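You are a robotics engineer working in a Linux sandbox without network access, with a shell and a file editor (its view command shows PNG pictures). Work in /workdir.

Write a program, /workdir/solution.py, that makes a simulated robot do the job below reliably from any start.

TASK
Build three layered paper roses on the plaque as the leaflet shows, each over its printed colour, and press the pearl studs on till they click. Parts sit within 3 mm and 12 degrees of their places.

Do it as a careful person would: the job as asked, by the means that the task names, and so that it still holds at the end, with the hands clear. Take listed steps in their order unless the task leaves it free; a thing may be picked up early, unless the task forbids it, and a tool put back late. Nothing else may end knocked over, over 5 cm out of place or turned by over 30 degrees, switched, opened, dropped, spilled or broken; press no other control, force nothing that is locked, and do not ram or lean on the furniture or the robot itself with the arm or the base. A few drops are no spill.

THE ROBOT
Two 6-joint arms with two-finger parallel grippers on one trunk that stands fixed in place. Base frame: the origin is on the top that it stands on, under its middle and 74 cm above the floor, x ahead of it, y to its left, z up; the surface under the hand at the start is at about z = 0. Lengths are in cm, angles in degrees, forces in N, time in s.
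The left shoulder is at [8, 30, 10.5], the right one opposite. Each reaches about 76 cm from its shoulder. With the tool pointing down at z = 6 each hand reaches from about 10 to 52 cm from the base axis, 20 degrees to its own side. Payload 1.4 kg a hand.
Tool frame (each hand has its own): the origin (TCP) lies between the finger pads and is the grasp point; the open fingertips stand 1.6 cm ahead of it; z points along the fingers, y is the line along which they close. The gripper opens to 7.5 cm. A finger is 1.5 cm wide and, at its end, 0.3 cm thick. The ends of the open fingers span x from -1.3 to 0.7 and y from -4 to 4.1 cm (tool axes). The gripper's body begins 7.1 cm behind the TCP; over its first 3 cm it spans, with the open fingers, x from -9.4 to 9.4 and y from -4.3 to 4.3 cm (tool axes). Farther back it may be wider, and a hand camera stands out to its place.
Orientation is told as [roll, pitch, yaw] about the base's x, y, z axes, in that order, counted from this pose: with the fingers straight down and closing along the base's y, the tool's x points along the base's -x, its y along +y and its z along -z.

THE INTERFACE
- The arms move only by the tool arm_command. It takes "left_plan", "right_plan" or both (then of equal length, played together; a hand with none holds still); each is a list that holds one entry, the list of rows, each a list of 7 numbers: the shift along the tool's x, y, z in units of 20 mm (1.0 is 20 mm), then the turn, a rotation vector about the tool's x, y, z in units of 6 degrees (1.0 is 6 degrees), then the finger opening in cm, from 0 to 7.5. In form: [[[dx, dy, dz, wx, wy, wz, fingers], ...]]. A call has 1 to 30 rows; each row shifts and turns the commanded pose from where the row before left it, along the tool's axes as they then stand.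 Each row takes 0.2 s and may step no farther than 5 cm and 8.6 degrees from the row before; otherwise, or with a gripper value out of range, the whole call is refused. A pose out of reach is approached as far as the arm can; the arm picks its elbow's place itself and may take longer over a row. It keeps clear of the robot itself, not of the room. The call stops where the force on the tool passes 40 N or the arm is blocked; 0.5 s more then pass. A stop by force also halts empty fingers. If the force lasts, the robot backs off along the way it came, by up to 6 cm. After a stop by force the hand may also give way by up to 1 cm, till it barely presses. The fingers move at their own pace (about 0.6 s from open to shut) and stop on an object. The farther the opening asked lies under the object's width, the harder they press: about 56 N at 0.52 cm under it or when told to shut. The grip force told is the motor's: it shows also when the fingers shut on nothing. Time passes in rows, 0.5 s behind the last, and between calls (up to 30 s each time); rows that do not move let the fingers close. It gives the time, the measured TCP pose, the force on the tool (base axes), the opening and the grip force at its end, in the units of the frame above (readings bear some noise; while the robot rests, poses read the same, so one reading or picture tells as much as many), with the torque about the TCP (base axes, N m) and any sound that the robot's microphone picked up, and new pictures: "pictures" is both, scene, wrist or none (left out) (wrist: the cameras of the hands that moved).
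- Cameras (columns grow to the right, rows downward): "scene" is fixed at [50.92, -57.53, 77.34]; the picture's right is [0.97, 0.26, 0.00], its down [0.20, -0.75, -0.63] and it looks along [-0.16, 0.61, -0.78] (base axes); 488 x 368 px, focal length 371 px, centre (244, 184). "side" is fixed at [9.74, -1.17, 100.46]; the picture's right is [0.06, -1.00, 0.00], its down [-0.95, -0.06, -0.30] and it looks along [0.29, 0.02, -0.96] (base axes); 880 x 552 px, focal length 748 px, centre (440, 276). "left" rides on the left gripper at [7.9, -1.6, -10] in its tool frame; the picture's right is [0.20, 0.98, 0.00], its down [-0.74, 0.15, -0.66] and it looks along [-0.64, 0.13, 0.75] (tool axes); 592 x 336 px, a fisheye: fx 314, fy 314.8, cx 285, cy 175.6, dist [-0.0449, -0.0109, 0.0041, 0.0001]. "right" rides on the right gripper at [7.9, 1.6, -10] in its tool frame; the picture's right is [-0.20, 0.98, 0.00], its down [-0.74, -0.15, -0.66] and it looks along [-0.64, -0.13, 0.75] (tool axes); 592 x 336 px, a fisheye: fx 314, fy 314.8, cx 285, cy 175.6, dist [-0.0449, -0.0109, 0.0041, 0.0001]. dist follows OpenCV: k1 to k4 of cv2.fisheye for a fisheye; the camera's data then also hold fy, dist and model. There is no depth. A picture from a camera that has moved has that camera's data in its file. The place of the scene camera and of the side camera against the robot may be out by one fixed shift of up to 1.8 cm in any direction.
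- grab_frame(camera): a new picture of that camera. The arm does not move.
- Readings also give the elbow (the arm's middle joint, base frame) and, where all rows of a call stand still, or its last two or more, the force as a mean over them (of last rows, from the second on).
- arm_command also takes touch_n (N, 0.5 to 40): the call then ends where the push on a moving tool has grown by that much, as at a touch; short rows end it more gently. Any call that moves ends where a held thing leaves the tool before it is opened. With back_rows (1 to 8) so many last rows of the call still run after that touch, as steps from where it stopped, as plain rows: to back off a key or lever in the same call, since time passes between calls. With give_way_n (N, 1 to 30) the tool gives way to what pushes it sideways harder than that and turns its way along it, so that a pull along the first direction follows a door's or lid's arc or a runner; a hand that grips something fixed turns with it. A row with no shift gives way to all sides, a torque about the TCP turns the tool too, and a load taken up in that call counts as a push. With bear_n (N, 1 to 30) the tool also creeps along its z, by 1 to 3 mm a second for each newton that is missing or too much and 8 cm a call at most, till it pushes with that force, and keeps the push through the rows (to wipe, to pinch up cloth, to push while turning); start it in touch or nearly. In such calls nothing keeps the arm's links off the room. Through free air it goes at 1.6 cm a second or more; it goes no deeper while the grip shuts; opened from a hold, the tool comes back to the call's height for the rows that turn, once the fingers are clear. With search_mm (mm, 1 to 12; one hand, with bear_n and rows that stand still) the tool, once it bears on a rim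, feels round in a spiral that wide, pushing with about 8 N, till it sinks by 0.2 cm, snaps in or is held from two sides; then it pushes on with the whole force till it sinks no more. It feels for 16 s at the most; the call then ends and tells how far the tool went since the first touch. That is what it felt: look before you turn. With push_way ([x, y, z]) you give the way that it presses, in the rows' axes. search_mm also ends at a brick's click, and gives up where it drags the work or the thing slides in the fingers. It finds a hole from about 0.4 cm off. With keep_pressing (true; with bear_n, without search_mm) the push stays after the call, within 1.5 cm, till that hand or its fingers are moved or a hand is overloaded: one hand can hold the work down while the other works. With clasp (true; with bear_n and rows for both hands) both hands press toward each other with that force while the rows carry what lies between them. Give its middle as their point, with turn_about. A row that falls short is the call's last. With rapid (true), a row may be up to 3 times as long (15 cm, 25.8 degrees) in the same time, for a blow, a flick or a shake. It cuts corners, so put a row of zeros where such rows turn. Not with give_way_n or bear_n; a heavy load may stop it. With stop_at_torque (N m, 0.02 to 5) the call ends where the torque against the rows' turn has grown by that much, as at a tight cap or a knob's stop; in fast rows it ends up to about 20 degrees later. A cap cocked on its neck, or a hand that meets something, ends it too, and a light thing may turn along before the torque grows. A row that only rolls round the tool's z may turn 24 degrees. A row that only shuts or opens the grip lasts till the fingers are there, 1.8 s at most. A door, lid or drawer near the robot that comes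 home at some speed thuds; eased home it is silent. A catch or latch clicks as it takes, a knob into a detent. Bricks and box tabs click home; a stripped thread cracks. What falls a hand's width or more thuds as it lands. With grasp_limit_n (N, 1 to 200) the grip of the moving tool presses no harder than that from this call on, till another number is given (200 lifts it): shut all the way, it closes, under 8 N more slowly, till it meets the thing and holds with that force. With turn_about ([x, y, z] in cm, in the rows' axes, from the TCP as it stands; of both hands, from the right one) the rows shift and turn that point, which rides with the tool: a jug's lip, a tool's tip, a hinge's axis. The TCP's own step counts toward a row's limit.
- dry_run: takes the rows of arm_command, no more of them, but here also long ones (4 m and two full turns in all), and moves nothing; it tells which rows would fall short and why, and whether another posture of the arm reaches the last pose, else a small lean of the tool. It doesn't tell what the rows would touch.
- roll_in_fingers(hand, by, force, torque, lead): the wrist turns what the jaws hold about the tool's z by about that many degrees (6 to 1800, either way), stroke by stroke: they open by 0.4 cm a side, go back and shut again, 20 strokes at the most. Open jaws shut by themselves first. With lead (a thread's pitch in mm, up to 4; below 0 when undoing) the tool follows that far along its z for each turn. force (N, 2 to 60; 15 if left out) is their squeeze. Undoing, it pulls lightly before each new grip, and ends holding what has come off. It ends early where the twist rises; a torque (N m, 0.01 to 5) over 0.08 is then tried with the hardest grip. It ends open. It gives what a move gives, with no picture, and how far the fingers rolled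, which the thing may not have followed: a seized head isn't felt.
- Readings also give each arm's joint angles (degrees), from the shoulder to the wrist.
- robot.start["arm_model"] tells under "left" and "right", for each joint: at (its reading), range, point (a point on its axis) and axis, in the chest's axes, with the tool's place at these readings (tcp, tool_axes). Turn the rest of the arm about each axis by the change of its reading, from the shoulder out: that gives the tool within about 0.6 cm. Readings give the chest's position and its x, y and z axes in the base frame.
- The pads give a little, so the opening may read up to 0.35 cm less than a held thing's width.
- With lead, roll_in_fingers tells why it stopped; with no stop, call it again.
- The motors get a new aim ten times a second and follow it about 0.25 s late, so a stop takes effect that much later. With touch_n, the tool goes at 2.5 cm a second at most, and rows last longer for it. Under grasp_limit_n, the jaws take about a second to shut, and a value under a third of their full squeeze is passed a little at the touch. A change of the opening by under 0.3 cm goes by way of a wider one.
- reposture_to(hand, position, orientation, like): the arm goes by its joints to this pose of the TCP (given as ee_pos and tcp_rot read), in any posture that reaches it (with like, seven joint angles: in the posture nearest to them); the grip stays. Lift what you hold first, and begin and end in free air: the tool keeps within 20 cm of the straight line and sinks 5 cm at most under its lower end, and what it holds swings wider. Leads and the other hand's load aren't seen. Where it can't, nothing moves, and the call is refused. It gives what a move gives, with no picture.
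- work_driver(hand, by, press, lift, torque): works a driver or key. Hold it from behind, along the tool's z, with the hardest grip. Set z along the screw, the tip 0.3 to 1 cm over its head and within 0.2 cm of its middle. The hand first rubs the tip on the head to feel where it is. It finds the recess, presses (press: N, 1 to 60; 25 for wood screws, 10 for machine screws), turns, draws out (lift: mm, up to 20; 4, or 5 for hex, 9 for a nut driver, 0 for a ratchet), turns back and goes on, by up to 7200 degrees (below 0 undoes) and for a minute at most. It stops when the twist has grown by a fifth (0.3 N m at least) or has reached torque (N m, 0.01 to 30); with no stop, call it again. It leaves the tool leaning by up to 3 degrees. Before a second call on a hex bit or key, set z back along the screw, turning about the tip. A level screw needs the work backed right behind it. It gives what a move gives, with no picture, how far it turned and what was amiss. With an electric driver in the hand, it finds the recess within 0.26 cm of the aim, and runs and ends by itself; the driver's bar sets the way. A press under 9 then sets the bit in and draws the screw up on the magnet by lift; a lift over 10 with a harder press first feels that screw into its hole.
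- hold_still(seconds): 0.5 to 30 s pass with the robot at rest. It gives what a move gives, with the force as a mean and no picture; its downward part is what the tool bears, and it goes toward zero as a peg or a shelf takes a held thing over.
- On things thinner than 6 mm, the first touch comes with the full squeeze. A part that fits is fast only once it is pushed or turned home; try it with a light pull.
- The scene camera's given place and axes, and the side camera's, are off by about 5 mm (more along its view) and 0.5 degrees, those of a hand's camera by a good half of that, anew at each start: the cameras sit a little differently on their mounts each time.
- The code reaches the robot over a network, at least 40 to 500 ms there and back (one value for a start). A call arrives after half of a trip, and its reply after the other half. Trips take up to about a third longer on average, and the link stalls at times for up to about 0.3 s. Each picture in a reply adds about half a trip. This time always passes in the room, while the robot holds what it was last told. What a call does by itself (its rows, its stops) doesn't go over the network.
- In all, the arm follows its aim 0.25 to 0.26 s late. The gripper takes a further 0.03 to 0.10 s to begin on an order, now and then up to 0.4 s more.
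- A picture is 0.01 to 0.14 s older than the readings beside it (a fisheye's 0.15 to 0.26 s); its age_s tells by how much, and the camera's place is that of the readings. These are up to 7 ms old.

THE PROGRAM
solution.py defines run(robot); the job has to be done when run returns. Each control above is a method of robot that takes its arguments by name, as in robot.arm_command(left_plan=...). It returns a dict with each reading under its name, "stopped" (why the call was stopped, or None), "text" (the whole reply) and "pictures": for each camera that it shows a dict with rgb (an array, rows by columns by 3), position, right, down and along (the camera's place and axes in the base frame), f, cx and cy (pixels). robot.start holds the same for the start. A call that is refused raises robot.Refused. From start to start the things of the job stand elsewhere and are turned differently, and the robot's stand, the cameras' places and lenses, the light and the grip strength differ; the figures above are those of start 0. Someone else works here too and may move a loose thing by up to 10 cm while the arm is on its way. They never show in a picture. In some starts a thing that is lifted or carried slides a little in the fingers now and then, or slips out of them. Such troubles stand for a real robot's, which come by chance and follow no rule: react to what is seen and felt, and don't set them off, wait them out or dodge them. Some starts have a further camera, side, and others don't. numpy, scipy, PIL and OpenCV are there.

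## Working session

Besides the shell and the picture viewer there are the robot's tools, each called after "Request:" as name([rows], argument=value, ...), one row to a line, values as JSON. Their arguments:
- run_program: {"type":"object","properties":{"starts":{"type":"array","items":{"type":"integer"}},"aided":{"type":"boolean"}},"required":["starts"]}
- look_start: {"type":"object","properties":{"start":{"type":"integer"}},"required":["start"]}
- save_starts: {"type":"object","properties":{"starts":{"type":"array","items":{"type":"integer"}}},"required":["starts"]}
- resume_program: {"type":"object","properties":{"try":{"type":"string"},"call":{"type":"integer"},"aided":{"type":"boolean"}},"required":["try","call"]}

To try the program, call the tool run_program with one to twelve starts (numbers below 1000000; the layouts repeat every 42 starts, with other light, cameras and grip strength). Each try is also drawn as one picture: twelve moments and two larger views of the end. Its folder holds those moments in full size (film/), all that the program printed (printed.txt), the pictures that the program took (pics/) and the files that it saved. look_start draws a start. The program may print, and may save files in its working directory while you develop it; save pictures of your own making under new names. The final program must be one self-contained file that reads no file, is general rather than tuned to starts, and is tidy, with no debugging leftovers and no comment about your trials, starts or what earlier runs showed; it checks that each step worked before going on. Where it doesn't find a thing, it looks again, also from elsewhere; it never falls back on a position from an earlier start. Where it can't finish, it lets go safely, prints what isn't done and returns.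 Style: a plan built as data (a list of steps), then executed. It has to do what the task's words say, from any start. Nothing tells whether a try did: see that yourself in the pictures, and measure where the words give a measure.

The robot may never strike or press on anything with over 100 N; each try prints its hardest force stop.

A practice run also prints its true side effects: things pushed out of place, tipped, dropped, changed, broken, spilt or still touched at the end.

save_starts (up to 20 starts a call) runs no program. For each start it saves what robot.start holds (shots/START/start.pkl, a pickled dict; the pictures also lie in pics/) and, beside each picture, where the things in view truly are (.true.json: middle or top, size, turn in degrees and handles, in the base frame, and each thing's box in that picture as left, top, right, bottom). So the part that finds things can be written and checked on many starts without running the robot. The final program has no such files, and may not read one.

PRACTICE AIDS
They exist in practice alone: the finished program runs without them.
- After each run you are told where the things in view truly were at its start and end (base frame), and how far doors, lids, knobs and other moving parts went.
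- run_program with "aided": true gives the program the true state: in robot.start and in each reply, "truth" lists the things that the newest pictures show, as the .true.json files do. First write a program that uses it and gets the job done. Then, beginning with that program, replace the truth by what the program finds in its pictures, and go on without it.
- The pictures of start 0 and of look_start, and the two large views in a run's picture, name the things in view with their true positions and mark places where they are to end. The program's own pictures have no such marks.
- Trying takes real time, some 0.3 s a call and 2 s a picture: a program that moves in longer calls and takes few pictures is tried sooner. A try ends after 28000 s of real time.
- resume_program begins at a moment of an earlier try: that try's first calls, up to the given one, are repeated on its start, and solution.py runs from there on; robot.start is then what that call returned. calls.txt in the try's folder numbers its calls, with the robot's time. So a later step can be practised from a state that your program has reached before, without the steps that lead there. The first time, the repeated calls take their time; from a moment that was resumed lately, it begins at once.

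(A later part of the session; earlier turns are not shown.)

```bash
cd /workdir && ls && wc -l src/*.py devlog.py && cat src/h_grasp.py
```

```text
__pycache__
a1.py
arm2.py
ba1.py
ba2.py
ba3.py
base.py
dev.py
devlog.py
dy.py
e1.py
e10.py
e11.py
e12.py
e13.py
e2.py
e20.py
e21.py
e3.py
e4.py
e5.py
e6.py
e7.py
e8.py
e9.py
jl.py
kin1.py
kin2.py
mont.py
off.py
pics
runs
shapefit.py
shots
show.py
slides.py
solution.py
src
src_v020
start0
steps.py
sub.py
t1.py
t10.py
t11.py
t2.py
t20.py
t21.py
t22.py
t23.py
t24.py
t25.py
t26.py
t27.py
t3.py
t4.py
t5.py
t6.py
t7.py
t8.py
t9.py
tmp
trace.txt
truth.py
xarm.py
yaws.py
  185 src/a_geom.py
  152 src/b_view.py
  187 src/c_parts.py
  146 src/d_plaque.py
  238 src/e_arm.py
  165 src/f_room.py
  135 src/g_spot.py
  106 src/h_grasp.py
  463 src/i_build.py
   90 devlog.py
 1867 total


# ---------------------------------------------------------------- choosing a grasp

# Where a part is held: the height on it, how far below that the fingertips end, its width there, the opening
# to come with, the force, and the step between the directions from which it can be held.
Grip = namedtuple("Grip", "height depth width opening force step")
GRIPS = {"leaf": Grip(0.25, 0.15, 1.5, 2.9, 10, 20), "large": Grip(1.55, 0.65, 5.6, 7.2, 4, 18),
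         "medium": Grip(1.45, 0.65, 4.3, 5.9, 4, 18), "small": Grip(1.2, 0.44, 3.1, 4.6, 4, 18),
         "stud": Grip(0.85, 0.19, 1.4, 2.9, 25, 20)}
# The hand's tilts and their cost. Below zero it reaches farther, above zero nearer to the robot.
FINE_TILTS = {0: 0, 10: 0.2, -10: 1, -20: 3}
TILTS = {**FINE_TILTS, 22: 1.5, 32: 2.5, -28: 5, -36: 8}
# A leaf pair's width between fingers that come so many degrees askew of its waist.
LEAF_WIDTHS = {0: 1.5, 20: 2.9, 40: 4.5, 60: 5.9}
DETOUR = 3  # the cost of setting a part down and taking it anew

Grasp = namedtuple("Grasp", "cost arm part grip hold joints direct")


def skew(kind, around):
    return abs(wrap(around, 180)) if kind == "leaf" else 0


def grip_for(kind, around):
    width = LEAF_WIDTHS[skew(kind, around)]
    return GRIPS[kind]._replace(width=width, opening=width + 1.5, force=3) if skew(kind, around) else GRIPS[kind]


def hold(kind, tilt, around):
    """The tool's pose in the frame of a part that it holds. A steep hand goes deeper, but not into the floor."""
    grip, steep = GRIPS[kind], tilt not in FINE_TILTS
    turned = turn(Z * around * DEG) @ turn(Y * tilt * DEG) @ TOOL_DOWN
    tool = pose(turned, Z * grip.height) @ pose(at=[steep * tilt / 120, 0, grip.depth + 0.2 * steep - FINGERTIP])
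    return raised(tool, max(0, -carry(tool, finger_points(0))[:, 2].min()))


def hand_room(tool, things):
    """How far the hand's body stays from these points."""
    apart = norm(carry(tool, HAND_BALLS[:, :3])[:, None] - things, axis=2)
    return (apart - HAND_BALLS[:, 3:]).min(initial=9)


def finger_room(tool, grip, things, floor):
    """How far the fingers stay from the tops of these points and, roughly, from the floor."""
    fingers = carry(tool, np.r_[finger_points(grip.opening), finger_points(grip.width)])
    apart = fingers[fingers[:, 2] < 6, None] - things[norm(things - tool[:3, 3], axis=1) < 9]
    apart[..., 2] = np.maximum(apart[..., 2], 0)
    return min(norm(apart, axis=2).min(initial=1), fingers[:, 2].min() - floor + 0.8)


def effort(room, arm, tool, opening, spare=4 * DEG):
    """How awkward a pose is for an arm; infinite where it can't or mustn't take it."""
    joints = arm.solve(raised(tool, 1), spare)
    if joints is None:
        return np.inf
    free = room.clearance(arm, joints, opening) - 0.6
    if free < 0.5:
        return np.inf
    cramped = max(0, -joints[1] / DEG - 10) / 8 + max(0, 25 - joints[2] / DEG) / 8
    return max(0, 3 - free) + cramped + joints[4] ** 2 * 2 + joints[5] ** 2 / 4


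def stances(room, arm, kind, frame, fine=False):
    """The effort of each way (tilt, around) in which an arm can hold a part at this pose."""
    ways = itertools.product(FINE_TILTS if fine else TILTS, range(0, 360, GRIPS[kind].step))
    efforts = {(tilt, around): effort(room, arm, frame @ hold(kind, tilt, around), grip_for(kind, around).opening)
               for tilt, around in ways if skew(kind, around) in ([0] if fine else LEAF_WIDTHS)}
    return {way: cost for way, cost in efforts.items() if cost < np.inf}


def grasps(room, arms, part, things, at_pin):
    """All ways to pick a part up, by pin. at_pin holds the arms' stances there; a direct grasp serves there too."""
    things = things[norm(things - part.place, axis=1) < 20]
    doubtful = part.kind == "stud" and room.from_edges(part.place) < 1.3
    period = 360 // part.shape.lobes if part.shape.lobes else GRIPS[part.kind].step
    found = {pin: [] for pin in at_pin}
    for arm in arms:
        for (tilt, around), cost in stances(room, arm, part.kind, part.frame).items():
            grip, holding = grip_for(part.kind, around), hold(part.kind, tilt, around)
            tool = part.frame @ holding
            if hand_room(tool, things) < 0.3:
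                continue
            cost += 25 * max(0, 0.8 - finger_room(tool, grip, things, room.floor(part.place))) ** 2
            cost += TILTS[tilt] / 2 + skew(part.kind, around) / 12
            for pin, ways in at_pin.items():
                onward = [(there + TILTS[way[0]], taker is arm and way[0] == tilt and (way[1] - around) % period == 0)
                          for taker in arms for way, there in ways[taker].items()]
                direct = min((there for there, same in onward if same and not doubtful), default=np.inf)
                anew = DETOUR + min(onward, default=[np.inf])[0]
                if anew < np.inf:
                    joints = arm.solve(raised(tool, 1))
                    found[pin].append(Grasp(cost + min(direct, anew), arm, part, grip, holding, joints, direct <= anew))
    return found


def free_spots(room, parts, arms, goal):
    """Places to set a part down on, those handiest for these arms and the way to the goal first."""
    spots = MAP[::4, ::4].reshape(-1, 3)
    open_ground = ndimage.distance_transform_edt(room.top & ~room.cluttered)[::4, ::4].ravel() * CELL
    free = [open_ground, room.from_edges(spots), outside(room.plaque, PLAQUE_HALF, spots), room.gaps(spots) - 5]
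    free += [norm(spots - part.place, axis=1) - part.shape.radius for part in parts]
    free = np.min(free, axis=0)
    cost = np.max([abs(norm(spots[:, :2] - arm.linkage.base, axis=1) - 31) for arm in arms], axis=0)
    cost = np.maximum(cost, 5) - 3 * np.minimum(free, 6) + norm(spots - goal, axis=1) / 12
    return [spots[k] + Z * room.floor(spots[k]) for k in np.argsort(cost) if free[k] > 3.8][:120]
```

```bash
cd /workdir && cat src/i_build.py
```

```text
# ---------------------------------------------------------------- keeping track of things

ROUGH_PLAQUE = (scatter(2, 0.07, 0.1), (12, 8, 4, 2))
KNOWN_PLAQUE = (scatter([0.5, 0.5, 0.2], 0.006, 0.02), (16, 8, 4, 2))


def overhead(tool):
    """The tool's pose straight above, at the height for travelling."""
    return raised(tool, max(2, TRAVEL_HEIGHT + 0.2 - carry(tool, Z * FINGERTIP)[2]))


class Scout:
    """Moves the arms about and knows where the plaque and the loose parts are."""

    def __init__(self, robot):
        self.arms = left, right = Arm(robot, "left"), Arm(robot, "right")
        left.partner, right.partner = right, left
        self.room, self.parts = None, []
        self.built = {colour: [] for colour in PINS}

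    def rest_pose(self, arm):
        return np.radians([65 * arm.linkage.side, 0, 80, 85, 0, 0])

    def park(self, arm):
        if abs(arm.joints - self.rest_pose(arm)).max() > 8 * DEG:
            self.travel(arm, self.rest_pose(arm))

    def travel(self, arm, joints, **options):
        route = None if joints is None else next(filter(arm.can_follow, self.room.routes(arm, joints)), None)
        if route is None or not arm.move(*route, **options):
            raise Trouble(f"the {arm.name} arm has no way there")

    def go(self, arm, joints, **options):
        self.park(arm.partner)
        self.travel(arm, joints, **options)

    def see_plaque(self, view, guesses=()):
        """The plaque's pose in the camera frame and its spread, wherever it is in the view; or None."""
        heights = {colour: 0.6 * len(kinds) for colour, kinds in self.built.items()}
        return find_plaque(view, [*guesses, *spot_plaque(view, heights)], self.bare(), *ROUGH_PLAQUE)

    def bare(self):
        return [colour for colour, kinds in self.built.items() if len(kinds) < 2]

    def sweep(self, arm, way):
        """Raw pictures all around an arm, with its fingers at several openings."""
        side, views = arm.linkage.side, []
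        for swing, opening in zip(np.linspace(110, -68, 8), (7.5, 7.5, 5, 2.5, 0, 0, 0, 0)):
            arm.move(np.radians([swing * side, 5, 70, 85, -35 * side * way, 90 * side * way]), opening=opening)
            views.append(arm.snap())
        arm.move(self.rest_pose(arm))
        return views

    def survey(self):
        """Looks over the whole table, and calibrates both arms and their cameras on the plaque."""
        def sight(fresh, guesses=()):
            views.extend(fresh)
            fits = [(view, self.see_plaque(view, guesses)) for view in fresh]
            sightings.extend((view.arm, view.joints, *fit) for view, fit in fits if fit)

        def map_room():
            plaque = calibrate(self.arms, sightings)
            for view in views:
                view.frame = view.arm.tool_at(view.joints) @ view.arm.mount
            self.room = Room(views, [arm.linkage.base for arm in self.arms], plaque)

        views, sightings = [], []
        for arm in self.arms:
            arm.move(np.radians([0, 5, 70, 85, 0, 0]), self.rest_pose(arm))
        for arm in self.arms:
            raw = self.sweep(arm, 1)
            arm.mount, arm.balance = find_mount(arm.mount, raw), white_balance(raw)
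            sight([arm.develop(view) for view in raw])
        for arm in self.arms:
            if not sightings:
                sight([arm.develop(view) for view in self.sweep(arm, -1)])
        if not sightings:
            raise Trouble("the plaque isn't to be seen")
        map_room()
        for arm in self.arms:
            for joints in most_unlike(self.room.vantages(arm, self.room.plaque[:3, 3], (24, 32, 42))[:12], 3):
                self.go(arm, joints)
                sight([arm.look()], [self.room.plaque])
        map_room()
        for view in views:
            self.parts = merge(self.parts, spot_parts(view, self.room, self.built))

    def notice(self, view):
        """Brings the list of loose parts up to date with this view; gives the parts in it."""
        fit = self.see_plaque(view, [self.room.plaque])
        if fit and np.trace(fit[1][:2, :2]) < 0.15 ** 2:
            view.plaque = view.frame @ fit[0]
            if norm(offset(self.room.plaque, view.plaque) * [1, 1, 0, 0, 0, 10]) > 1.5:
                self.room.plaque = levelled(view.plaque, PLAQUE_TOP)
        found = spot_parts(view, self.room, self.built)
        self.parts = merge([part for part in self.parts if not plainly_in(view, part)], found)
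        return found

    def look_at(self, place, arms, choice=0):
        """A view of this place from well above, by the nearest arm that can; or None."""
        for arm in sorted(arms, key=lambda arm: norm(place[:2] - arm.linkage.base)):
            vantages = most_unlike(self.room.vantages(arm, place, (32, 26, 42))[:12], choice + 1)
            if vantages:
                self.go(arm, vantages[-1], opening=0, **({} if arm.load else {"grasp_limit_n": 200}))
                return arm.look()
        return None

    def lying(self, kind, tint):
        return sorted((part for part in self.parts if (part.kind, part.tint) == (kind, tint)), key=lambda part: -part.worth)

    def things(self, but=None):
        """Points on all that lies on the table."""
        loose = [carry(part.frame, part.shape.corners) for part in self.parts if part is not but]
        roses = [carry(self.room.plaque @ seat(kind, colour), SHAPES[kind].corners)
                 for colour, kinds in self.built.items() for kind in kinds]
        return np.concatenate([self.room.edges(), *loose, *roses])

    def search(self, kind, tint, near):
        """Looks for a part: at others of its tint that were poorly seen, then all over, from near outward."""
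        doubtful = [part.place for part in self.parts if part.tint == tint and part.worth < 0.1]
        grid = [place for place in MAP[40::40, 20::40].reshape(-1, 3) if self.room.top[cells(place)]]
        stops = [(near, 0), (near, 1)] + [(place, 0) for place in doubtful]
        stops += [(place, choice) for choice in (0, 1) for place in sorted(grid, key=lambda place: norm(place - near))]
        for place, choice in stops:
            view = self.look_at(place, self.arms, choice)
            if view and self.notice(view) and self.lying(kind, tint):
                return
        raise Hopeless("it isn't to be found")

    def refind_plaque(self, arm, first=0):
        """Looks from well above for the plaque, wherever it is by now; gives the view."""
        for choice in range(first, first + 3):
            view = self.look_at(self.room.plaque[:3, 3], [arm], choice)
            fit = view and self.see_plaque(view, [self.room.plaque])
            if fit:
                view.plaque = view.frame @ fit[0]
                self.room.plaque = levelled(view.plaque, PLAQUE_TOP)
                return view
        raise Trouble("the plaque isn't to be seen")

    def track_plaque(self, view):
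        """Finds the plaque's pose as it is against the hand in this view; gives the view."""
        fit = find_plaque(view, [self.room.plaque], self.bare(), *KNOWN_PLAQUE)
        if not fit or np.trace(fit[1][:2, :2]) > 0.15 ** 2:
            raise PlaqueMoved("the plaque isn't where it was")
        view.plaque = view.frame @ fit[0]
        self.room.plaque = levelled(view.plaque, PLAQUE_TOP)
        return view


# ---------------------------------------------------------------- building

# How deep a part goes on its pin before it is let go, and how much the fingers open then: the upper parts
# are let go early, so that the fingertips stay above the petals below.
RELEASES = {"leaf": (0.62, 0.6), "large": (0.62, 0.8), "medium": (0.58, 0.8), "small": (0.4, 0.9), "stud": (0.48, 0.45)}


class Builder(Scout):
    """Picks parts up and puts them on the pins."""

    def choose(self, kind, colour, habit):
        """The best grasp of a part for this pin, or None. habit favours grasps near the arm's present posture."""
        def cost(grasp):
            tried = sum(np.exp(-norm(grasp.joints - joints) ** 2 / 0.2) for joints in self.failed)
            return grasp.cost + habit * norm(grasp.joints - grasp.arm.joints) + 3 * tried

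        def total(order):
            first, *others = (ways[part][pin] for part, pin in zip(order, pins))
            return 1.02 * min(map(cost, first), default=50) + sum(min([50] + [g.cost for g in rest]) for rest in others)

        tint = tint_of(kind, colour)
        pins = [colour] + [pin for pin in PINS if pin != colour != tint and kind not in self.built[pin]]
        at_pin = {pin: {arm: stances(self.room, arm, kind, self.room.plaque @ on_tip(kind, pin), fine=True)
                        for arm in self.arms} for pin in pins}
        ways = {part: grasps(self.room, self.arms, part, self.things(but=part), at_pin)
                for part in self.lying(kind, tint)[:len(pins)]}
        part = min(itertools.permutations(ways), key=total)[0]
        self.last_seen = part.place
        grasp = next(filter(self.can_take, sorted(ways[part][colour], key=cost)[:60]), None)
        if grasp is None:
            self.parts.remove(part)
        return grasp

    def can_take(self, grasp):
        """Whether the robot lets the arm go to a grasp, and a little nearer to its own body still."""
        arm, tool = grasp.arm, grasp.part.frame @ grasp.hold
        nearer = pose(at=0.7 * self.room.toward_robot(grasp.part.place) - 0.3 * Z) @ tool
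        goals = [arm.approach(frame) for frame in (overhead(tool), overhead(nearer), nearer, tool)]
        self.park(arm.partner)
        return arm.can_follow([drawn_in(arm.joints, 1), drawn_in(grasp.joints, 1), *goals])

    def fetch(self, kind, colour):
        """Goes to a part for this pin and takes it, wherever it lies by now; gives the grasp."""
        tint, in_view = tint_of(kind, colour), []
        for attempt in range(10):
            if not self.lying(kind, tint):
                self.search(kind, tint, self.last_seen)
            grasp = self.choose(kind, colour, 0.1 + attempt ** 2 * bool(in_view))
            if grasp is None:
                in_view = []
                continue
            arm, tool = grasp.arm, grasp.part.frame @ grasp.hold
            above = arm.approach(overhead(tool))
            away = offset(arm.tool, arm.tool_at(above))
            self.failed.append(grasp.joints)
            if grasp.part in in_view and norm(away[:3]) < 2.5 and norm(away[3:]) < 40 * DEG:
                self.pick_up(grasp)
                self.failed.clear()
                return grasp
            self.go(arm, above, opening=grasp.grip.opening, grasp_limit_n=200)
            self.failed.pop()
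            self.parts.remove(grasp.part)
            in_view = self.notice(arm.look())
        raise Trouble("no hand gets to it")

    def pick_up(self, grasp):
        arm, part, grip = grasp.arm, grasp.part, grasp.grip
        for _ in range(3):
            arm.move(arm.approach(raised(part.frame @ grasp.hold, 1.5)), opening=grip.opening)
            part = part.refit(arm.look(), scatter([0.15, 0.15, 0.04], 0.01, 0.02))
            if part is None:
                raise Trouble("it isn't under the hand")
            if norm(offset(arm.tool, raised(part.frame @ grasp.hold, 1.5))[:2]) < 0.7:
                break
        arm.settle(raised(part.frame @ grasp.hold, 0.25), 0.25, 0.2, swing=False, tries=2)
        arm.settle(raised(part.frame @ grasp.hold, -0.03), 0.12, 0.08, swing=False, tries=5)
        arm.relax()
        held = inverse(arm.tool) @ part.frame
        held[:3, 3] -= Y * carry(held, Z * grip.height)[1]
        before, narrowest = arm.tool, GRIPS[part.kind].width
        for _ in range(3):
            arm.command([], opening=0, rest=8, grasp_limit_n=grip.force)
            if arm.width < narrowest + 0.15:
                break
        if not narrowest - 0.45 < arm.width < grip.width + 0.45:
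            raise Trouble("the fingers missed it")
        self.parts.remove(grasp.part)
        arm.load, arm.held = part, held
        self.watch_load(arm, np.hypot([0.15, 0.06, 0.04], offset(before, arm.tool)[:3]), 3 * DEG, 0)
        self.first_held = arm.held
        arm.move(arm.approach(raised(arm.tool, 1.5)), arm.approach(overhead(arm.tool)))
        self.watch_load(arm)

    def watch_load(self, arm, shift=(0.1, 0.04, 0.3), tilt=6 * DEG, least=0.8):
        """Looks how the part sits in the fingers; a change under least pixels is noise. Gives the view."""
        part = arm.load
        if arm.width < 0.3:
            arm.lose_load()
        view = arm.look()
        part.frame = arm.tool @ arm.held
        tilt = tilt if part.shape.lobes else 0.005
        axes = block_diag(*[arm.held[:3, :3]] * 2)
        fitted = part.refit(view, axes.T @ scatter(shift, tilt, tilt) @ axes)
        if fitted:
            before, after = (view.pixels(carry(state.frame, part.shape.corners)) for state in (part, fitted))
            if norm(after - before, axis=1).mean() > least:
                arm.load, arm.held = fitted, inverse(arm.tool) @ fitted.frame
        return view

    def let_go(self, arm):
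        arm.relax()
        opening = min(arm.width + RELEASES[arm.load.kind][1], WIDE_OPEN)
        for _ in range(3):
            arm.command([], opening=opening, rest=4)
            if arm.width > opening - 0.15:
                break
        arm.load = None
        self.rise(arm)

    def rise(self, arm):
        arm.creep(Z * FINGERTIP, carry(arm.tool, Z * FINGERTIP) + Z * 1.2, ANY_WAY, 0.5, 2)
        arm.move(arm.approach(raised(overhead(arm.tool), 0.5), 45 * DEG))

    def set_down(self, arm, colour):
        """Lays the held part on free ground from where it can be taken to its pin."""
        def cost(frame):
            tool = frame @ inverse(arm.held)
            free = hand_room(tool, things) > 1 and finger_room(tool, GRIPS[part.kind], things, -1) > 0.6
            return effort(self.room, arm, tool, arm.width) if free else np.inf

        part, pin, things = arm.load, carry(self.room.plaque, [*PINS[colour], 0]), self.things()
        taker = min(self.arms, key=lambda other: abs(norm(pin[:2] - other.linkage.base) - 28))
        for spot in free_spots(self.room, self.parts, [arm, taker], pin):
            frame = min((pose(turn(Z * angle * DEG), spot) for angle in range(0, 360, 20)), key=cost)
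            if cost(frame) < 4:
                break
        else:
            raise Trouble("there is no room to set it down")
        self.go(arm, arm.approach(overhead(frame @ inverse(arm.held))))
        self.watch_load(arm)
        arm.move(arm.approach(raised(frame, 0.8) @ inverse(arm.held)))
        arm.settle(raised(frame, 0.05) @ inverse(arm.held), 1, 0.1, arm.held[:3, 3], tries=4)
        self.let_go(arm)
        self.parts.append(Part(part.kind, part.tint, frame, 0.15))

    def sight_pin(self, arm, colour):
        """Where the pin's tip is from the held part's hole."""
        view, part = self.watch_load(arm), arm.load
        if part.kind == "stud":
            shifted = norm(offset(self.first_held, arm.held)[:3]) > 0.2 and "snap" not in arm.sounds
        else:
            shifted = part.kind != "leaf" and hole_shift(view, inverse(arm.mount) @ arm.held) > 0.17
        if shifted:
            raise Trouble("it has shifted in the fingers")
        view.free &= 1 - cv2.dilate(silhouette(view, part.shape, part.frame), np.ones((9, 9)))
        return carry(self.track_plaque(view).plaque, [*PINS[colour], PIN_HEIGHT]) - (arm.tool @ arm.held)[:3, 3]

    def shift_load(self, arm, shift, means, within, tries=8):
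        hole = arm.held[:3, 3]
        return arm.creep(hole, carry(arm.tool, hole) + shift, means, within, tries)

    def bring_over_pin(self, arm, colour):
        """Takes the held part, turned as the leaflet shows, to just over the tip of its pin."""
        def over(height):
            tip = self.room.plaque @ on_tip(arm.load.kind, colour)
            tools = [tip @ pose(turn(Z * angle)) @ inverse(arm.held) for angle in np.arange(0, 6.28, period)]
            costs = [effort(self.room, arm, tool, arm.width, 2 * DEG) + habit * norm(offset(arm.tool, tool)[3:])
                     for tool in tools]
            if min(costs) == np.inf:
                raise Trouble("the hand can't bring it to the pin as it holds it")
            return raised(tools[np.argmin(costs)], height)

        period, habit = arm.load.shape.period, 0
        for _ in range(3):
            self.go(arm, arm.approach(overhead(over(0) @ pose(at=-2.5 * X))))
            try:
                self.sight_pin(arm, colour)
                break
            except PlaqueMoved:
                self.refind_plaque(arm)
        habit = 5
        arm.move(arm.approach(over(1.5)))
        arm.settle(over(1.1), 0.2, 0.25, arm.held[:3, 3], tries=3)
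        arm.relax()

    def line_up(self, arm, colour):
        """Steers the hole onto the arc along which the shoulder lowers it to the pin; gives the way left."""
        for _ in range(7):
            tip, way = self.sight_pin(arm, colour), arm.jacobian(arm.held[:3, 3])[:3, 1]
            miss = tip - way * tip[2] / way[2]
            if tip[2] > -0.25 and norm(miss) > 0.15:
                self.shift_load(arm, tip + Z * 0.5, UPRIGHT, 0.15, 3)
            elif tip[2] < -0.85:
                self.shift_load(arm, miss, SIDEWAYS, 0.08, 4)
                self.shift_load(arm, tip + Z * 0.6, UPRIGHT, 0.22, 2)
            else:
                self.shift_load(arm, miss, SIDEWAYS, 0.04)
                if norm(miss) < 0.1:
                    break
        return tip

    def thread(self, arm, colour):
        """Slips the held part over the tip of its pin."""
        depth = RELEASES[arm.load.kind][0]
        for _ in range(3):
            self.bring_over_pin(arm, colour)
            self.shift_load(arm, self.line_up(arm, colour) - Z * 0.18, UPRIGHT, 0.15, 2)
            self.shift_load(arm, self.sight_pin(arm, colour) - Z * depth, ANY_WAY, 0.1, 3 * ("snap" not in arm.sounds))
            if "snap" in arm.sounds:
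                return
            tip = self.sight_pin(arm, colour)
            if tip[2] > depth - 0.18 and norm(tip[:2]) < 0.25 and lean(arm.tool @ arm.held) < 12 * DEG:
                self.shift_load(arm, Z * max(0, tip[2] - depth), UPRIGHT, 0.13, 2)
                return
            self.shift_load(arm, Z * 1.0, UPRIGHT, 0.3, 3)
        raise Trouble("it doesn't go over the pin")

    def confirm(self, arm, kind, colour):
        """Makes sure that a part sits on its pin, from here or else from farther off."""
        for attempt in range(3):
            try:
                view = self.refind_plaque(arm, attempt - 1) if attempt else self.track_plaque(arm.look())
            except PlaqueMoved:
                continue
            seated = view.plaque @ raised(seat(kind, colour), 0.15 * (kind == "stud"))
            if rim_support(view, SHAPES[kind], inverse(view.frame) @ seated)[0] > 0.7:
                return
        raise Dropped("it doesn't sit on its pin", carry(self.room.plaque, [*PINS[colour], 0]))

    def press(self, arm, colour):
        """Leans on a stud with the shut fingertips, a little harder each time, till it clicks."""
        top = np.r_[PINS[colour], PIN_HEIGHT + SHAPES["stud"].height - 0.35]
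        point = np.array([0.05 - np.clip(1.2 * arm.tool[2, 0], -0.4, 0.4), 0, FINGERTIP])
        tool = pose(arm.tool, carry(self.room.plaque, top)) @ pose(at=-point)
        arm.command([], opening=0, rest=4)
        arm.move(arm.approach(raised(tool, 1.1)))
        arm.relax()
        for _ in range(3):
            goal, way = carry(self.track_plaque(arm.look()).plaque, top), arm.jacobian(point)[:3, 1]
            above = goal + way * (carry(arm.tool, point) - goal)[2] / way[2]
            near = norm(above - carry(arm.tool, point)) < 0.4
            arm.creep(point, above, SIDEWAYS, 0.07)
            if near:
                break
        arm.creep(point, goal, UPRIGHT, 0.15, 2)
        for _ in range(16):
            if "snap" not in arm.sounds:
                arm.command([arm.aim - arm.jacobian(point)[2] * [0, 1, 1, 0, 0, 0] * 0.011 * DEG])
        arm.relax()
        self.rise(arm)
        if "snap" not in arm.sounds:
            raise Trouble("the stud didn't click")

    def back_off(self, colour):
        """After a mishap: lifts both hands clear and lays down what they hold."""
        for arm in self.arms:
            if carry(arm.tool, Z * FINGERTIP)[2] < TRAVEL_HEIGHT - 0.8:
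                if not arm.load and arm.opening < arm.width - 0.5:
                    arm.command([], opening=arm.width + 1, rest=4)
                self.rise(arm)
            if arm.load:
                self.set_down(arm, colour)

    def mount(self, kind, colour):
        """Puts one part on its pin."""
        if len(self.built[colour]) != list(SHAPES).index(kind):
            raise Hopeless("the part below it is missing")
        self.last_seen, self.failed = self.room.plaque[:3, 3], []
        for _ in range(12):
            try:
                self.back_off(colour)
                grasp = self.fetch(kind, colour)
                if not grasp.direct:
                    continue
                arm = grasp.arm
                arm.sounds = ""
                self.thread(arm, colour)
                self.let_go(arm)
                self.confirm(arm, kind, colour)
                self.built[colour].append(kind)
                break
            except Trouble as trouble:
                print(f"{colour} {kind}: {trouble}; trying again")
                if isinstance(trouble, Dropped):
                    self.last_seen = trouble.place
        else:
            self.back_off(colour)
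            raise Hopeless("it didn't get on its pin")
        if kind == "stud" and "snap" not in arm.sounds:
            self.press(arm, colour)
            self.confirm(arm, kind, colour)

    def finish(self):
        for arm in self.arms:
            self.park(arm)


PLAN = [(Builder.survey, ()),
        *[(Builder.mount, (kind, colour)) for kind in ("leaf", "large", "medium", "small", "stud") for colour in PINS],
        (Builder.finish, ())]


def run(robot):
    builder = Builder(robot)
    for action, details in PLAN:
        try:
            action(builder, *details)
        except (Trouble, Hopeless, robot.Refused) as reason:
            print(f"Not done: {action.__name__} {' '.join(details)}: {reason}")
            if builder.room is None:
                return
```

```bash
cd /workdir && cat src/a_geom.py src/e_arm.py
```

```text
"""Builds three layered paper roses on the pins of a plaque and presses the pearl studs on.

Lengths are in cm and angles in radians. A pose is a 4 x 4 matrix.
"""
import copy
import itertools
from collections import namedtuple

import cv2
import numpy as np
from scipy import ndimage
from scipy.linalg import block_diag
from scipy.optimize import least_squares
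from scipy.spatial.transform import Rotation

DEG = np.pi / 180
X, Y, Z = np.eye(3)
TOOL_DOWN = np.diag([-1.0, 1.0, -1.0])
norm = np.linalg.norm


# ---------------------------------------------------------------- poses and cameras

def turn(vector):
    return cv2.Rodrigues(np.asarray(vector, float))[0]


def turn_vector(rotation):
    return Rotation.from_matrix(rotation[:3, :3]).as_rotvec()


def pose(rotation=None, at=(0, 0, 0)):
    result = np.eye(4)
    if rotation is not None:
        result[:3, :3] = rotation[:3, :3]
    result[:3, 3] = at
    return result


def inverse(frame):
    return pose(frame.T, -frame[:3, :3].T @ frame[:3, 3])


def carry(frame, points):
    return np.asarray(points, float) @ frame[:3, :3].T + frame[:3, 3]


def nudged(frame, step):
    """The frame shifted and turned along its own axes."""
    return frame @ pose(turn(step[3:6]), step[:3])


def offset(frame, other):
    """The step that nudges frame onto other."""
    between = inverse(frame) @ other
    return np.r_[between[:3, 3], turn_vector(between)]


def raised(frame, height):
    return pose(at=Z * height) @ frame


def heading(frame):
    return np.arctan2(frame[1, 0] - frame[0, 1], frame[0, 0] + frame[1, 1])


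def lean(frame):
    return np.arccos(np.clip(frame[2, 2], -1, 1))


def levelled(frame, height):
    return pose(turn(Z * heading(frame)), [*frame[:2, 3], height])


def scatter(shift, tilt, spin):
    """The covariance of a step, from its usual shift (one or three values), tilt and turn."""
    return np.diag(np.r_[np.broadcast_to(shift, 3), tilt, tilt, spin] ** 2)


def wrap(angle, period=2 * np.pi):
    return (angle + period / 2) % period - period / 2


def unit(vectors):
    return vectors / np.maximum(norm(vectors, axis=-1, keepdims=True), 1e-9)


class Lens:
    """Maps between pixels and directions in a camera's own frame."""

    def __init__(self, data):
        self.focal = np.array([data["f"], data.get("fy", data["f"])])
        self.centre = np.array([data["cx"], data["cy"]])
        self.bend = np.r_[np.asarray(data["dist"])[::-1], 1] if data.get("model") == "fisheye" else None
        self.size = np.array(data["rgb"].shape[1::-1])

    def pixels(self, points):
        points = np.asarray(points, float)
        if self.bend is None:
            scale = 1 / np.maximum(points[..., 2], 1e-6)
        else:
            radius = np.maximum(norm(points[..., :2], axis=-1), 1e-9)
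            angle = np.arctan2(radius, points[..., 2])
            scale = angle * np.polyval(self.bend, angle ** 2) / radius
        return self.centre + self.focal * points[..., :2] * scale[..., None]

    def rays(self, pixels):
        flat = (np.asarray(pixels, float) - self.centre) / self.focal
        radius = norm(flat, axis=-1, keepdims=True)
        angle = np.arctan(radius)
        if self.bend is not None:
            for _ in range(8):
                angle = radius / np.polyval(self.bend, angle ** 2)
        return np.concatenate([unit(flat) * np.sin(angle), np.cos(angle)], axis=-1)


def camera_pose(data):
    axes = Rotation.from_matrix(np.array([data["right"], data["down"], data["along"]]).T)
    return pose(axes.as_matrix(), data["position"])


# ---------------------------------------------------------------- arm geometry

class Linkage:
    """One arm's geometry. Its joints are: swing, shoulder, elbow, wrist pitch, wrist roll, spin."""

    def __init__(self, model, chest):
        used = [0, 1, 3, 4, 5, 6]
        points, axes = np.array(model["point"])[used] + chest, unit(np.array(model["axis"])[used])
        self.base = points[0, :2]
        self.side = np.sign(self.base[1])
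        self.signs = np.array([-self.side, 1, 1, 1, self.side, self.side])
        self.limits = np.sort(self.from_reading(np.array(model["range"]).T), axis=0)
        joints = self.from_reading(model["at"])
        self.shoulder = np.array([norm(points[1, :2] - self.base), 0, points[1, 2]])
        self.upper, self.fore = norm(points[2] - points[1]), norm(points[3] - points[2])
        self.crook = np.arccos((points[3, 2] - points[2, 2]) / self.fore) - joints[1] - joints[2]
        wrist = points[4] + axes[4] * ((points[5] - points[4]) @ axes[4])
        self.neck = norm(wrist - points[3])
        self.wrist = np.array(model["tool_axes"]) @ (wrist - model["tcp"] - chest)

    def from_reading(self, degrees):
        return (np.asarray(degrees)[..., [0, 1, 3, 4, 5, 6]] - [0, 0, 0, 0, 90, 0]) * self.signs * DEG

    def chain(self, joints):
        """The places of shoulder, elbow and wrist pitch joint, the wrist's frame and the tool's."""
        swing, shoulder, elbow, pitch, roll, spin = joints
        plane = pose(turn(Z * swing), [*self.base, 0])
        middle = self.shoulder + turn(Y * shoulder) @ Z * self.upper
        end = middle + turn(Y * (shoulder + elbow + self.crook)) @ Z * self.fore
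        pitched = turn(Y * (shoulder + elbow + pitch - np.pi))
        wrist = plane @ pose(pitched, end - pitched @ Z * self.neck)
        tool = wrist @ pose(turn(X * roll) @ turn(Z * spin) @ TOOL_DOWN) @ pose(at=-self.wrist)
        return carry(plane, [self.shoulder, middle, end]), wrist, tool

    def tool(self, joints):
        return self.chain(joints)[2]

    def jacobian(self, joints):
        """The tool's shift and turn, in base axes, for each joint's turn."""
        places, wrist, tool = self.chain(joints)
        axes = np.array([Z, *[wrist[:3, 1]] * 3, wrist[:3, 0], -tool[:3, 2]])
        points = np.array([[*self.base, 0], *places, wrist[:3, 3], wrist[:3, 3]])
        return np.r_[np.cross(axes, tool[:3, 3] - points).T, axes.T]

    def solve(self, tool):
        """The joints for a tool pose, limits aside, or None where the arm is too short."""
        wrist = carry(tool, self.wrist) - [*self.base, 0]
        swing = np.arctan2(wrist[1], wrist[0])
        rest = turn(-Z * swing) @ tool[:3, :3] @ TOOL_DOWN
        pitched = np.arctan2(rest[0, 2], rest[2, 2])
        roll, spin = -np.arcsin(np.clip(rest[1, 2], -1, 1)), np.arctan2(rest[1, 0], rest[1, 1])
        out = norm(wrist[:2]) + self.neck * np.sin(pitched) - self.shoulder[0]
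        up = wrist[2] + self.neck * np.cos(pitched) - self.shoulder[2]
        cosine = (out ** 2 + up ** 2 - self.upper ** 2 - self.fore ** 2) / (2 * self.upper * self.fore)
        if abs(cosine) > 1:
            return None
        bent = np.arccos(cosine)
        shoulder = np.arctan2(out, up) - np.arctan2(self.fore * np.sin(bent), self.upper + self.fore * cosine)
        elbow = bent - self.crook
        return np.array([swing, shoulder, elbow, pitched + np.pi - shoulder - elbow, roll, spin])

    def room(self, joints):
        """How far the joints are from their nearest limit."""
        return min((joints - self.limits[0]).min(), (self.limits[1] - joints).min())


# ---------------------------------------------------------------- moving an arm

# How far each joint's command must lead before the joint slides, backward and forward.
FRICTION_LAG = np.array([[0.5, 1.5, 1.1, 1.35, 1.2, 0.9], [0.5, 1.4, 0.75, 1.35, 1.2, 0.9]]) * DEG
GIVE = 0.12  # the share of a command that a joint follows before it slides
ROW_STEP = np.radians([8, 4, 4, 7, 8, 8])  # faster, the arm swings on after a move
WIDE_OPEN = 7.5

# Axes and the joints that serve them in fine moves. The swing is left out, since it has play.
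SIDEWAYS, UPRIGHT, ANY_WAY = ([0, 1], [3, 4]), ([2], [1]), ([0, 1, 2], [1, 3, 4])

# How an arm differs from its readings, as usual value and spread: the shift and turn of its base,
# those of its hand, six joint offsets, the sag of shoulder, elbow and wrist, and two wrist scale errors.
USUAL_ERROR, ERROR_SPREAD = np.concatenate([
    [(0, 1.0), (0, 0.5), (0, 0.3)], np.radians([(0, 0.15), (-1, 0.3), (0, 0.1)]),
    [(0, 0.1), (0, 0.1), (-0.1, 0.2)], np.radians([(0, 0.4), (0, 0.4), (0, 0.4)]),
    np.radians([(0, 0.7), (0, 0.7), (0, 0.6), (0, 2.5), (0, 2), (0, 2)]),
    np.radians([(0.3, 0.3), (0.2, 0.3), (0.4, 0.4), (0, 3), (0, 0.5)])]).T


def joint_errors(joints, error):
    sag = error[18:21] * np.sin(np.cumsum(joints[1:4]))
    return error[12:18] + [0, sag[0], sag[1], sag[2] + error[21] * (joints[3] - 1.2) ** 2 / 2, error[22] * joints[4], 0]


class Trouble(Exception):
    """A step didn't come off."""


class PlaqueMoved(Trouble):
    """The plaque isn't where it was last seen."""


class Dropped(Trouble):
    """A part has fallen near a place."""

    def __init__(self, text, place):
        super().__init__(text)
        self.place = place * [1, 1, 0]


class Hopeless(Exception):
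    """Trying a step again is of no use."""


class Arm:
    """Drives one arm by its joints and knows how its readings differ from the truth."""

    def __init__(self, robot, name):
        self.robot, self.name, self.partner = robot, name, None
        self.linkage = Linkage(robot.start["arm_model"][name], Z * 10.5)
        self.error = USUAL_ERROR
        self.lag = FRICTION_LAG.copy()
        self.balance = np.ones(3, np.float32)
        self.sounds, self.load, self.held = "", None, None
        self.note(robot.start)
        self.aim, self.opening = self.joints, WIDE_OPEN
        self.mount = inverse(self.read) @ camera_pose(robot.start["pictures"][name])

    def note(self, reply):
        self.reply = reply
        self.sounds += str(reply.get("heard", ""))
        turned = Rotation.from_euler("xyz", reply[f"{self.name}_tcp_rot"], degrees=True).as_matrix()
        self.read = pose(turned @ TOOL_DOWN, reply[f"{self.name}_ee_pos"])
        self.joints = self.linkage.solve(self.read)
        if self.joints is None:
            self.joints = self.linkage.from_reading(reply[f"{self.name}_joint angles"])
        self.width = reply[f"{self.name}_grip_width"]

    def tool_at(self, joints, error=None):
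        """The tool's true pose at these joint readings."""
        error = self.error if error is None else error
        return nudged(self.footing(error) @ self.linkage.tool(joints + joint_errors(joints, error)), error[6:12])

    def footing(self, error):
        base = pose(at=[*self.linkage.base, 0])
        return nudged(base, error[:6]) @ inverse(base)

    @property
    def tool(self):
        return self.tool_at(self.joints)

    def solve(self, tool, room=3 * DEG):
        """The joint readings that truly put the tool there, or None."""
        hand = nudged(np.eye(4), self.error[6:12])
        true = self.linkage.solve(inverse(self.footing(self.error)) @ tool @ inverse(hand))
        if true is None:
            return None
        joints = true - joint_errors(true - joint_errors(true, self.error), self.error)
        return joints if self.linkage.room(joints) > room else None

    def approach(self, tool, most=18 * DEG):
        """Joints that put the fingertips there, with the hand leaning out no more than spares the elbow; or None."""
        tip = carry(tool, Z * FINGERTIP)
        axis = np.cross(unit(np.r_[tip[:2] - self.linkage.base, 0]), Z)
        joints = None
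        for angle in np.arange(0, most, DEG):
            nearly, joints = joints, self.solve(pose(turn(axis * angle), tip) @ pose(at=-tip) @ tool)
            if joints is not None and (nearly is not None or joints[2] > 18 * DEG):
                break
        return joints

    def snap(self):
        """A raw picture, with the readings that belong to it."""
        view = View(self.robot.grab_frame(camera=self.name)["pictures"][self.name])
        view.arm, view.joints, view.width, view.partner_joints = self, self.joints, self.width, self.partner.joints
        return view

    def develop(self, view):
        """Gives a raw picture its true place and colours, and hides the robot in it."""
        view.frame = self.tool_at(view.joints) @ self.mount
        view.rgb *= self.balance
        view.hide_fingers(self.mount, view.width)
        view.hide_arm(self.linkage.base, self.linkage.chain(view.joints)[0][:2])
        places, _, tool = self.partner.linkage.chain(view.partner_joints)
        view.hide_arm(self.partner.linkage.base, [*places, carry(tool, -3 * Z)])
        return view

    def look(self):
        return self.develop(self.snap())

    def rows(self, path):
        """The rows of a plan that leads the command along this path of joints."""
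        tools = [self.linkage.tool(joints) for joints in path]
        steps = [offset(*pair) / np.repeat([2, 6 * DEG], 3) for pair in zip(tools, tools[1:])]
        return np.c_[np.reshape(steps, (-1, 6)), np.full(len(steps), self.opening)]

    def can_follow(self, goals):
        if any(goal is None for goal in goals):
            return False
        path = [self.aim, *np.concatenate([np.linspace(*pair, 6)[1:] for pair in zip([self.aim] + goals, goals)])]
        try:
            return "fall short" not in self.robot.dry_run(**{f"{self.name}_plan": [self.rows(path).tolist()]})["text"]
        except self.robot.Refused:
            return False

    def command(self, aims, opening=None, rest=2, **options):
        """Leads the joints' command through these aims and lets it rest for some rows; tells if it got there."""
        self.opening = self.opening if opening is None else min(opening, WIDE_OPEN)
        rows = []
        for aim in aims:
            aim = np.clip(aim, self.linkage.limits[0] + 0.5 * DEG, self.linkage.limits[1] - 0.5 * DEG)
            count, excess = (abs(aim - self.aim) / ROW_STEP).max() / 2 + 0.01, 2
            while excess > 1:
                count = int(np.ceil(count * excess))
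                leg = self.rows(np.linspace(self.aim, aim, count + 1))
                excess = max(norm(leg[:, :3], axis=1).max() / 2, norm(leg[:, 3:6], axis=1).max() / 1.33)
            rows += leg.tolist()
            self.aim = aim
        rows += [[0.0] * 6 + [float(self.opening)]] * rest
        for first in range(0, len(rows), 30):
            self.note(self.robot.arm_command(**{f"{self.name}_plan": [rows[first:first + 30]]}, **options))
            stopped = self.reply["stopped"]
            if stopped or "out of reach" in self.reply["text"]:
                self.take_stock()
                if stopped and "left the tool" in stopped:
                    self.lose_load()
                if stopped:
                    raise Trouble(f"the {self.name} arm {stopped}")
                return False
        return True

    def lose_load(self):
        self.load = None
        raise Dropped("it slipped out of the fingers", carry(self.tool, Z * FINGERTIP))

    def relax(self):
        """Takes back the command's lead, so that no joint creeps on or pushes."""
        self.command([self.joints + 0.2 * np.clip(self.aim - self.joints, -self.lag[0], self.lag[1])])

    def take_stock(self):
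        """Sets the commanded pose to where the hand is, after a call that was cut short."""
        self.aim = self.joints
        try:
            self.note(self.robot.reposture_to(hand=self.name, position=list(self.reply[f"{self.name}_ee_pos"]),
                                              orientation=list(self.reply[f"{self.name}_tcp_rot"])))
        except self.robot.Refused:
            pass

    def lead(self, aim, joints, goal):
        """The command that takes joints to the goal in spite of their friction."""
        way = np.sign(goal - joints)
        slack = np.where(way > 0, self.lag[1], self.lag[0]) - way * (aim - joints)
        distance = abs(goal - joints)
        return aim + way * np.clip(distance + slack, 0.7 * distance, distance / GIVE)

    def move(self, *goals, **options):
        """Takes the joints through these goals; tells if they got there."""
        if any(goal is None for goal in goals):
            raise Trouble(f"the {self.name} arm doesn't reach there")
        aims, aim, before, joints = [], self.aim, self.joints, self.joints
        for goal in goals:
            aim, before, joints = self.lead(aim, joints, goal), joints, goal
            aims += [aim - 0.9 * (goal - before), aim] if abs(goal - before).max() > DEG else [aim]
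        arrived = self.command(aims, **options)
        if arrived:
            self.learn(self.joints - before, np.sign(joints - before))
        return arrived

    def learn(self, moved, way):
        """Learns the joints' lag from a move. What friction can't explain is an error in the command's record."""
        index = (way > 0).astype(int), np.arange(6)
        excess = way * (self.aim - self.joints) - self.lag[index]
        friction = np.clip(excess, -0.6 * DEG, 0.6 * DEG)
        self.lag[index] += 0.3 * friction * (way * moved > 0.6 * DEG)
        self.lag = np.clip(self.lag, 0.4 * FRICTION_LAG, 1.6 * FRICTION_LAG)
        self.aim = self.aim - 0.7 * way * (excess - friction) * (way * moved > 3 * DEG)

    def jacobian(self, point):
        """The shift of this point of the tool, and the tool's turn, for each joint's turn."""
        jacobian = self.linkage.jacobian(self.joints + joint_errors(self.joints, self.error))
        jacobian[:3] += np.cross(jacobian[3:].T, self.tool[:3, :3] @ point).T
        return jacobian

    def settle(self, tool, across, upright, point=Z * FINGERTIP, swing=True, tries=8):
        """Creeps, with the least motion, till a point of the tool is within these distances of its place."""
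        weights = np.array([1, 1, 0.6, 1.2, 1.2, 1.2])
        for attempt in range(tries + 1):
            miss = np.r_[carry(tool, point) - carry(self.tool, point), turn_vector(tool @ inverse(self.tool))]
            there = norm(miss[:2]) < across and abs(miss[2]) < upright
            if there or attempt == tries:
                return there
            moving = np.array([swing, 1, 1, 1, 1, 1])
            system = np.r_[self.jacobian(point) * moving * weights[:, None], 4 * np.eye(6)]
            self.move(self.joints + moving * np.linalg.lstsq(system, np.r_[miss * weights, np.zeros(6)], rcond=None)[0])

    def creep(self, point, goal, means, within, tries=8):
        """Brings a point of the tool to its goal along some axes, by as many joints; the others hold still."""
        axes, joints = means
        for attempt in range(tries + 1):
            miss = (goal - carry(self.tool, point))[axes]
            if norm(miss) < within or attempt == tries:
                return norm(miss) < within
            step = np.zeros(6)
            step[joints] = np.linalg.solve(self.jacobian(point)[np.ix_(axes, joints)], miss)
            self.move(self.joints + step)
```

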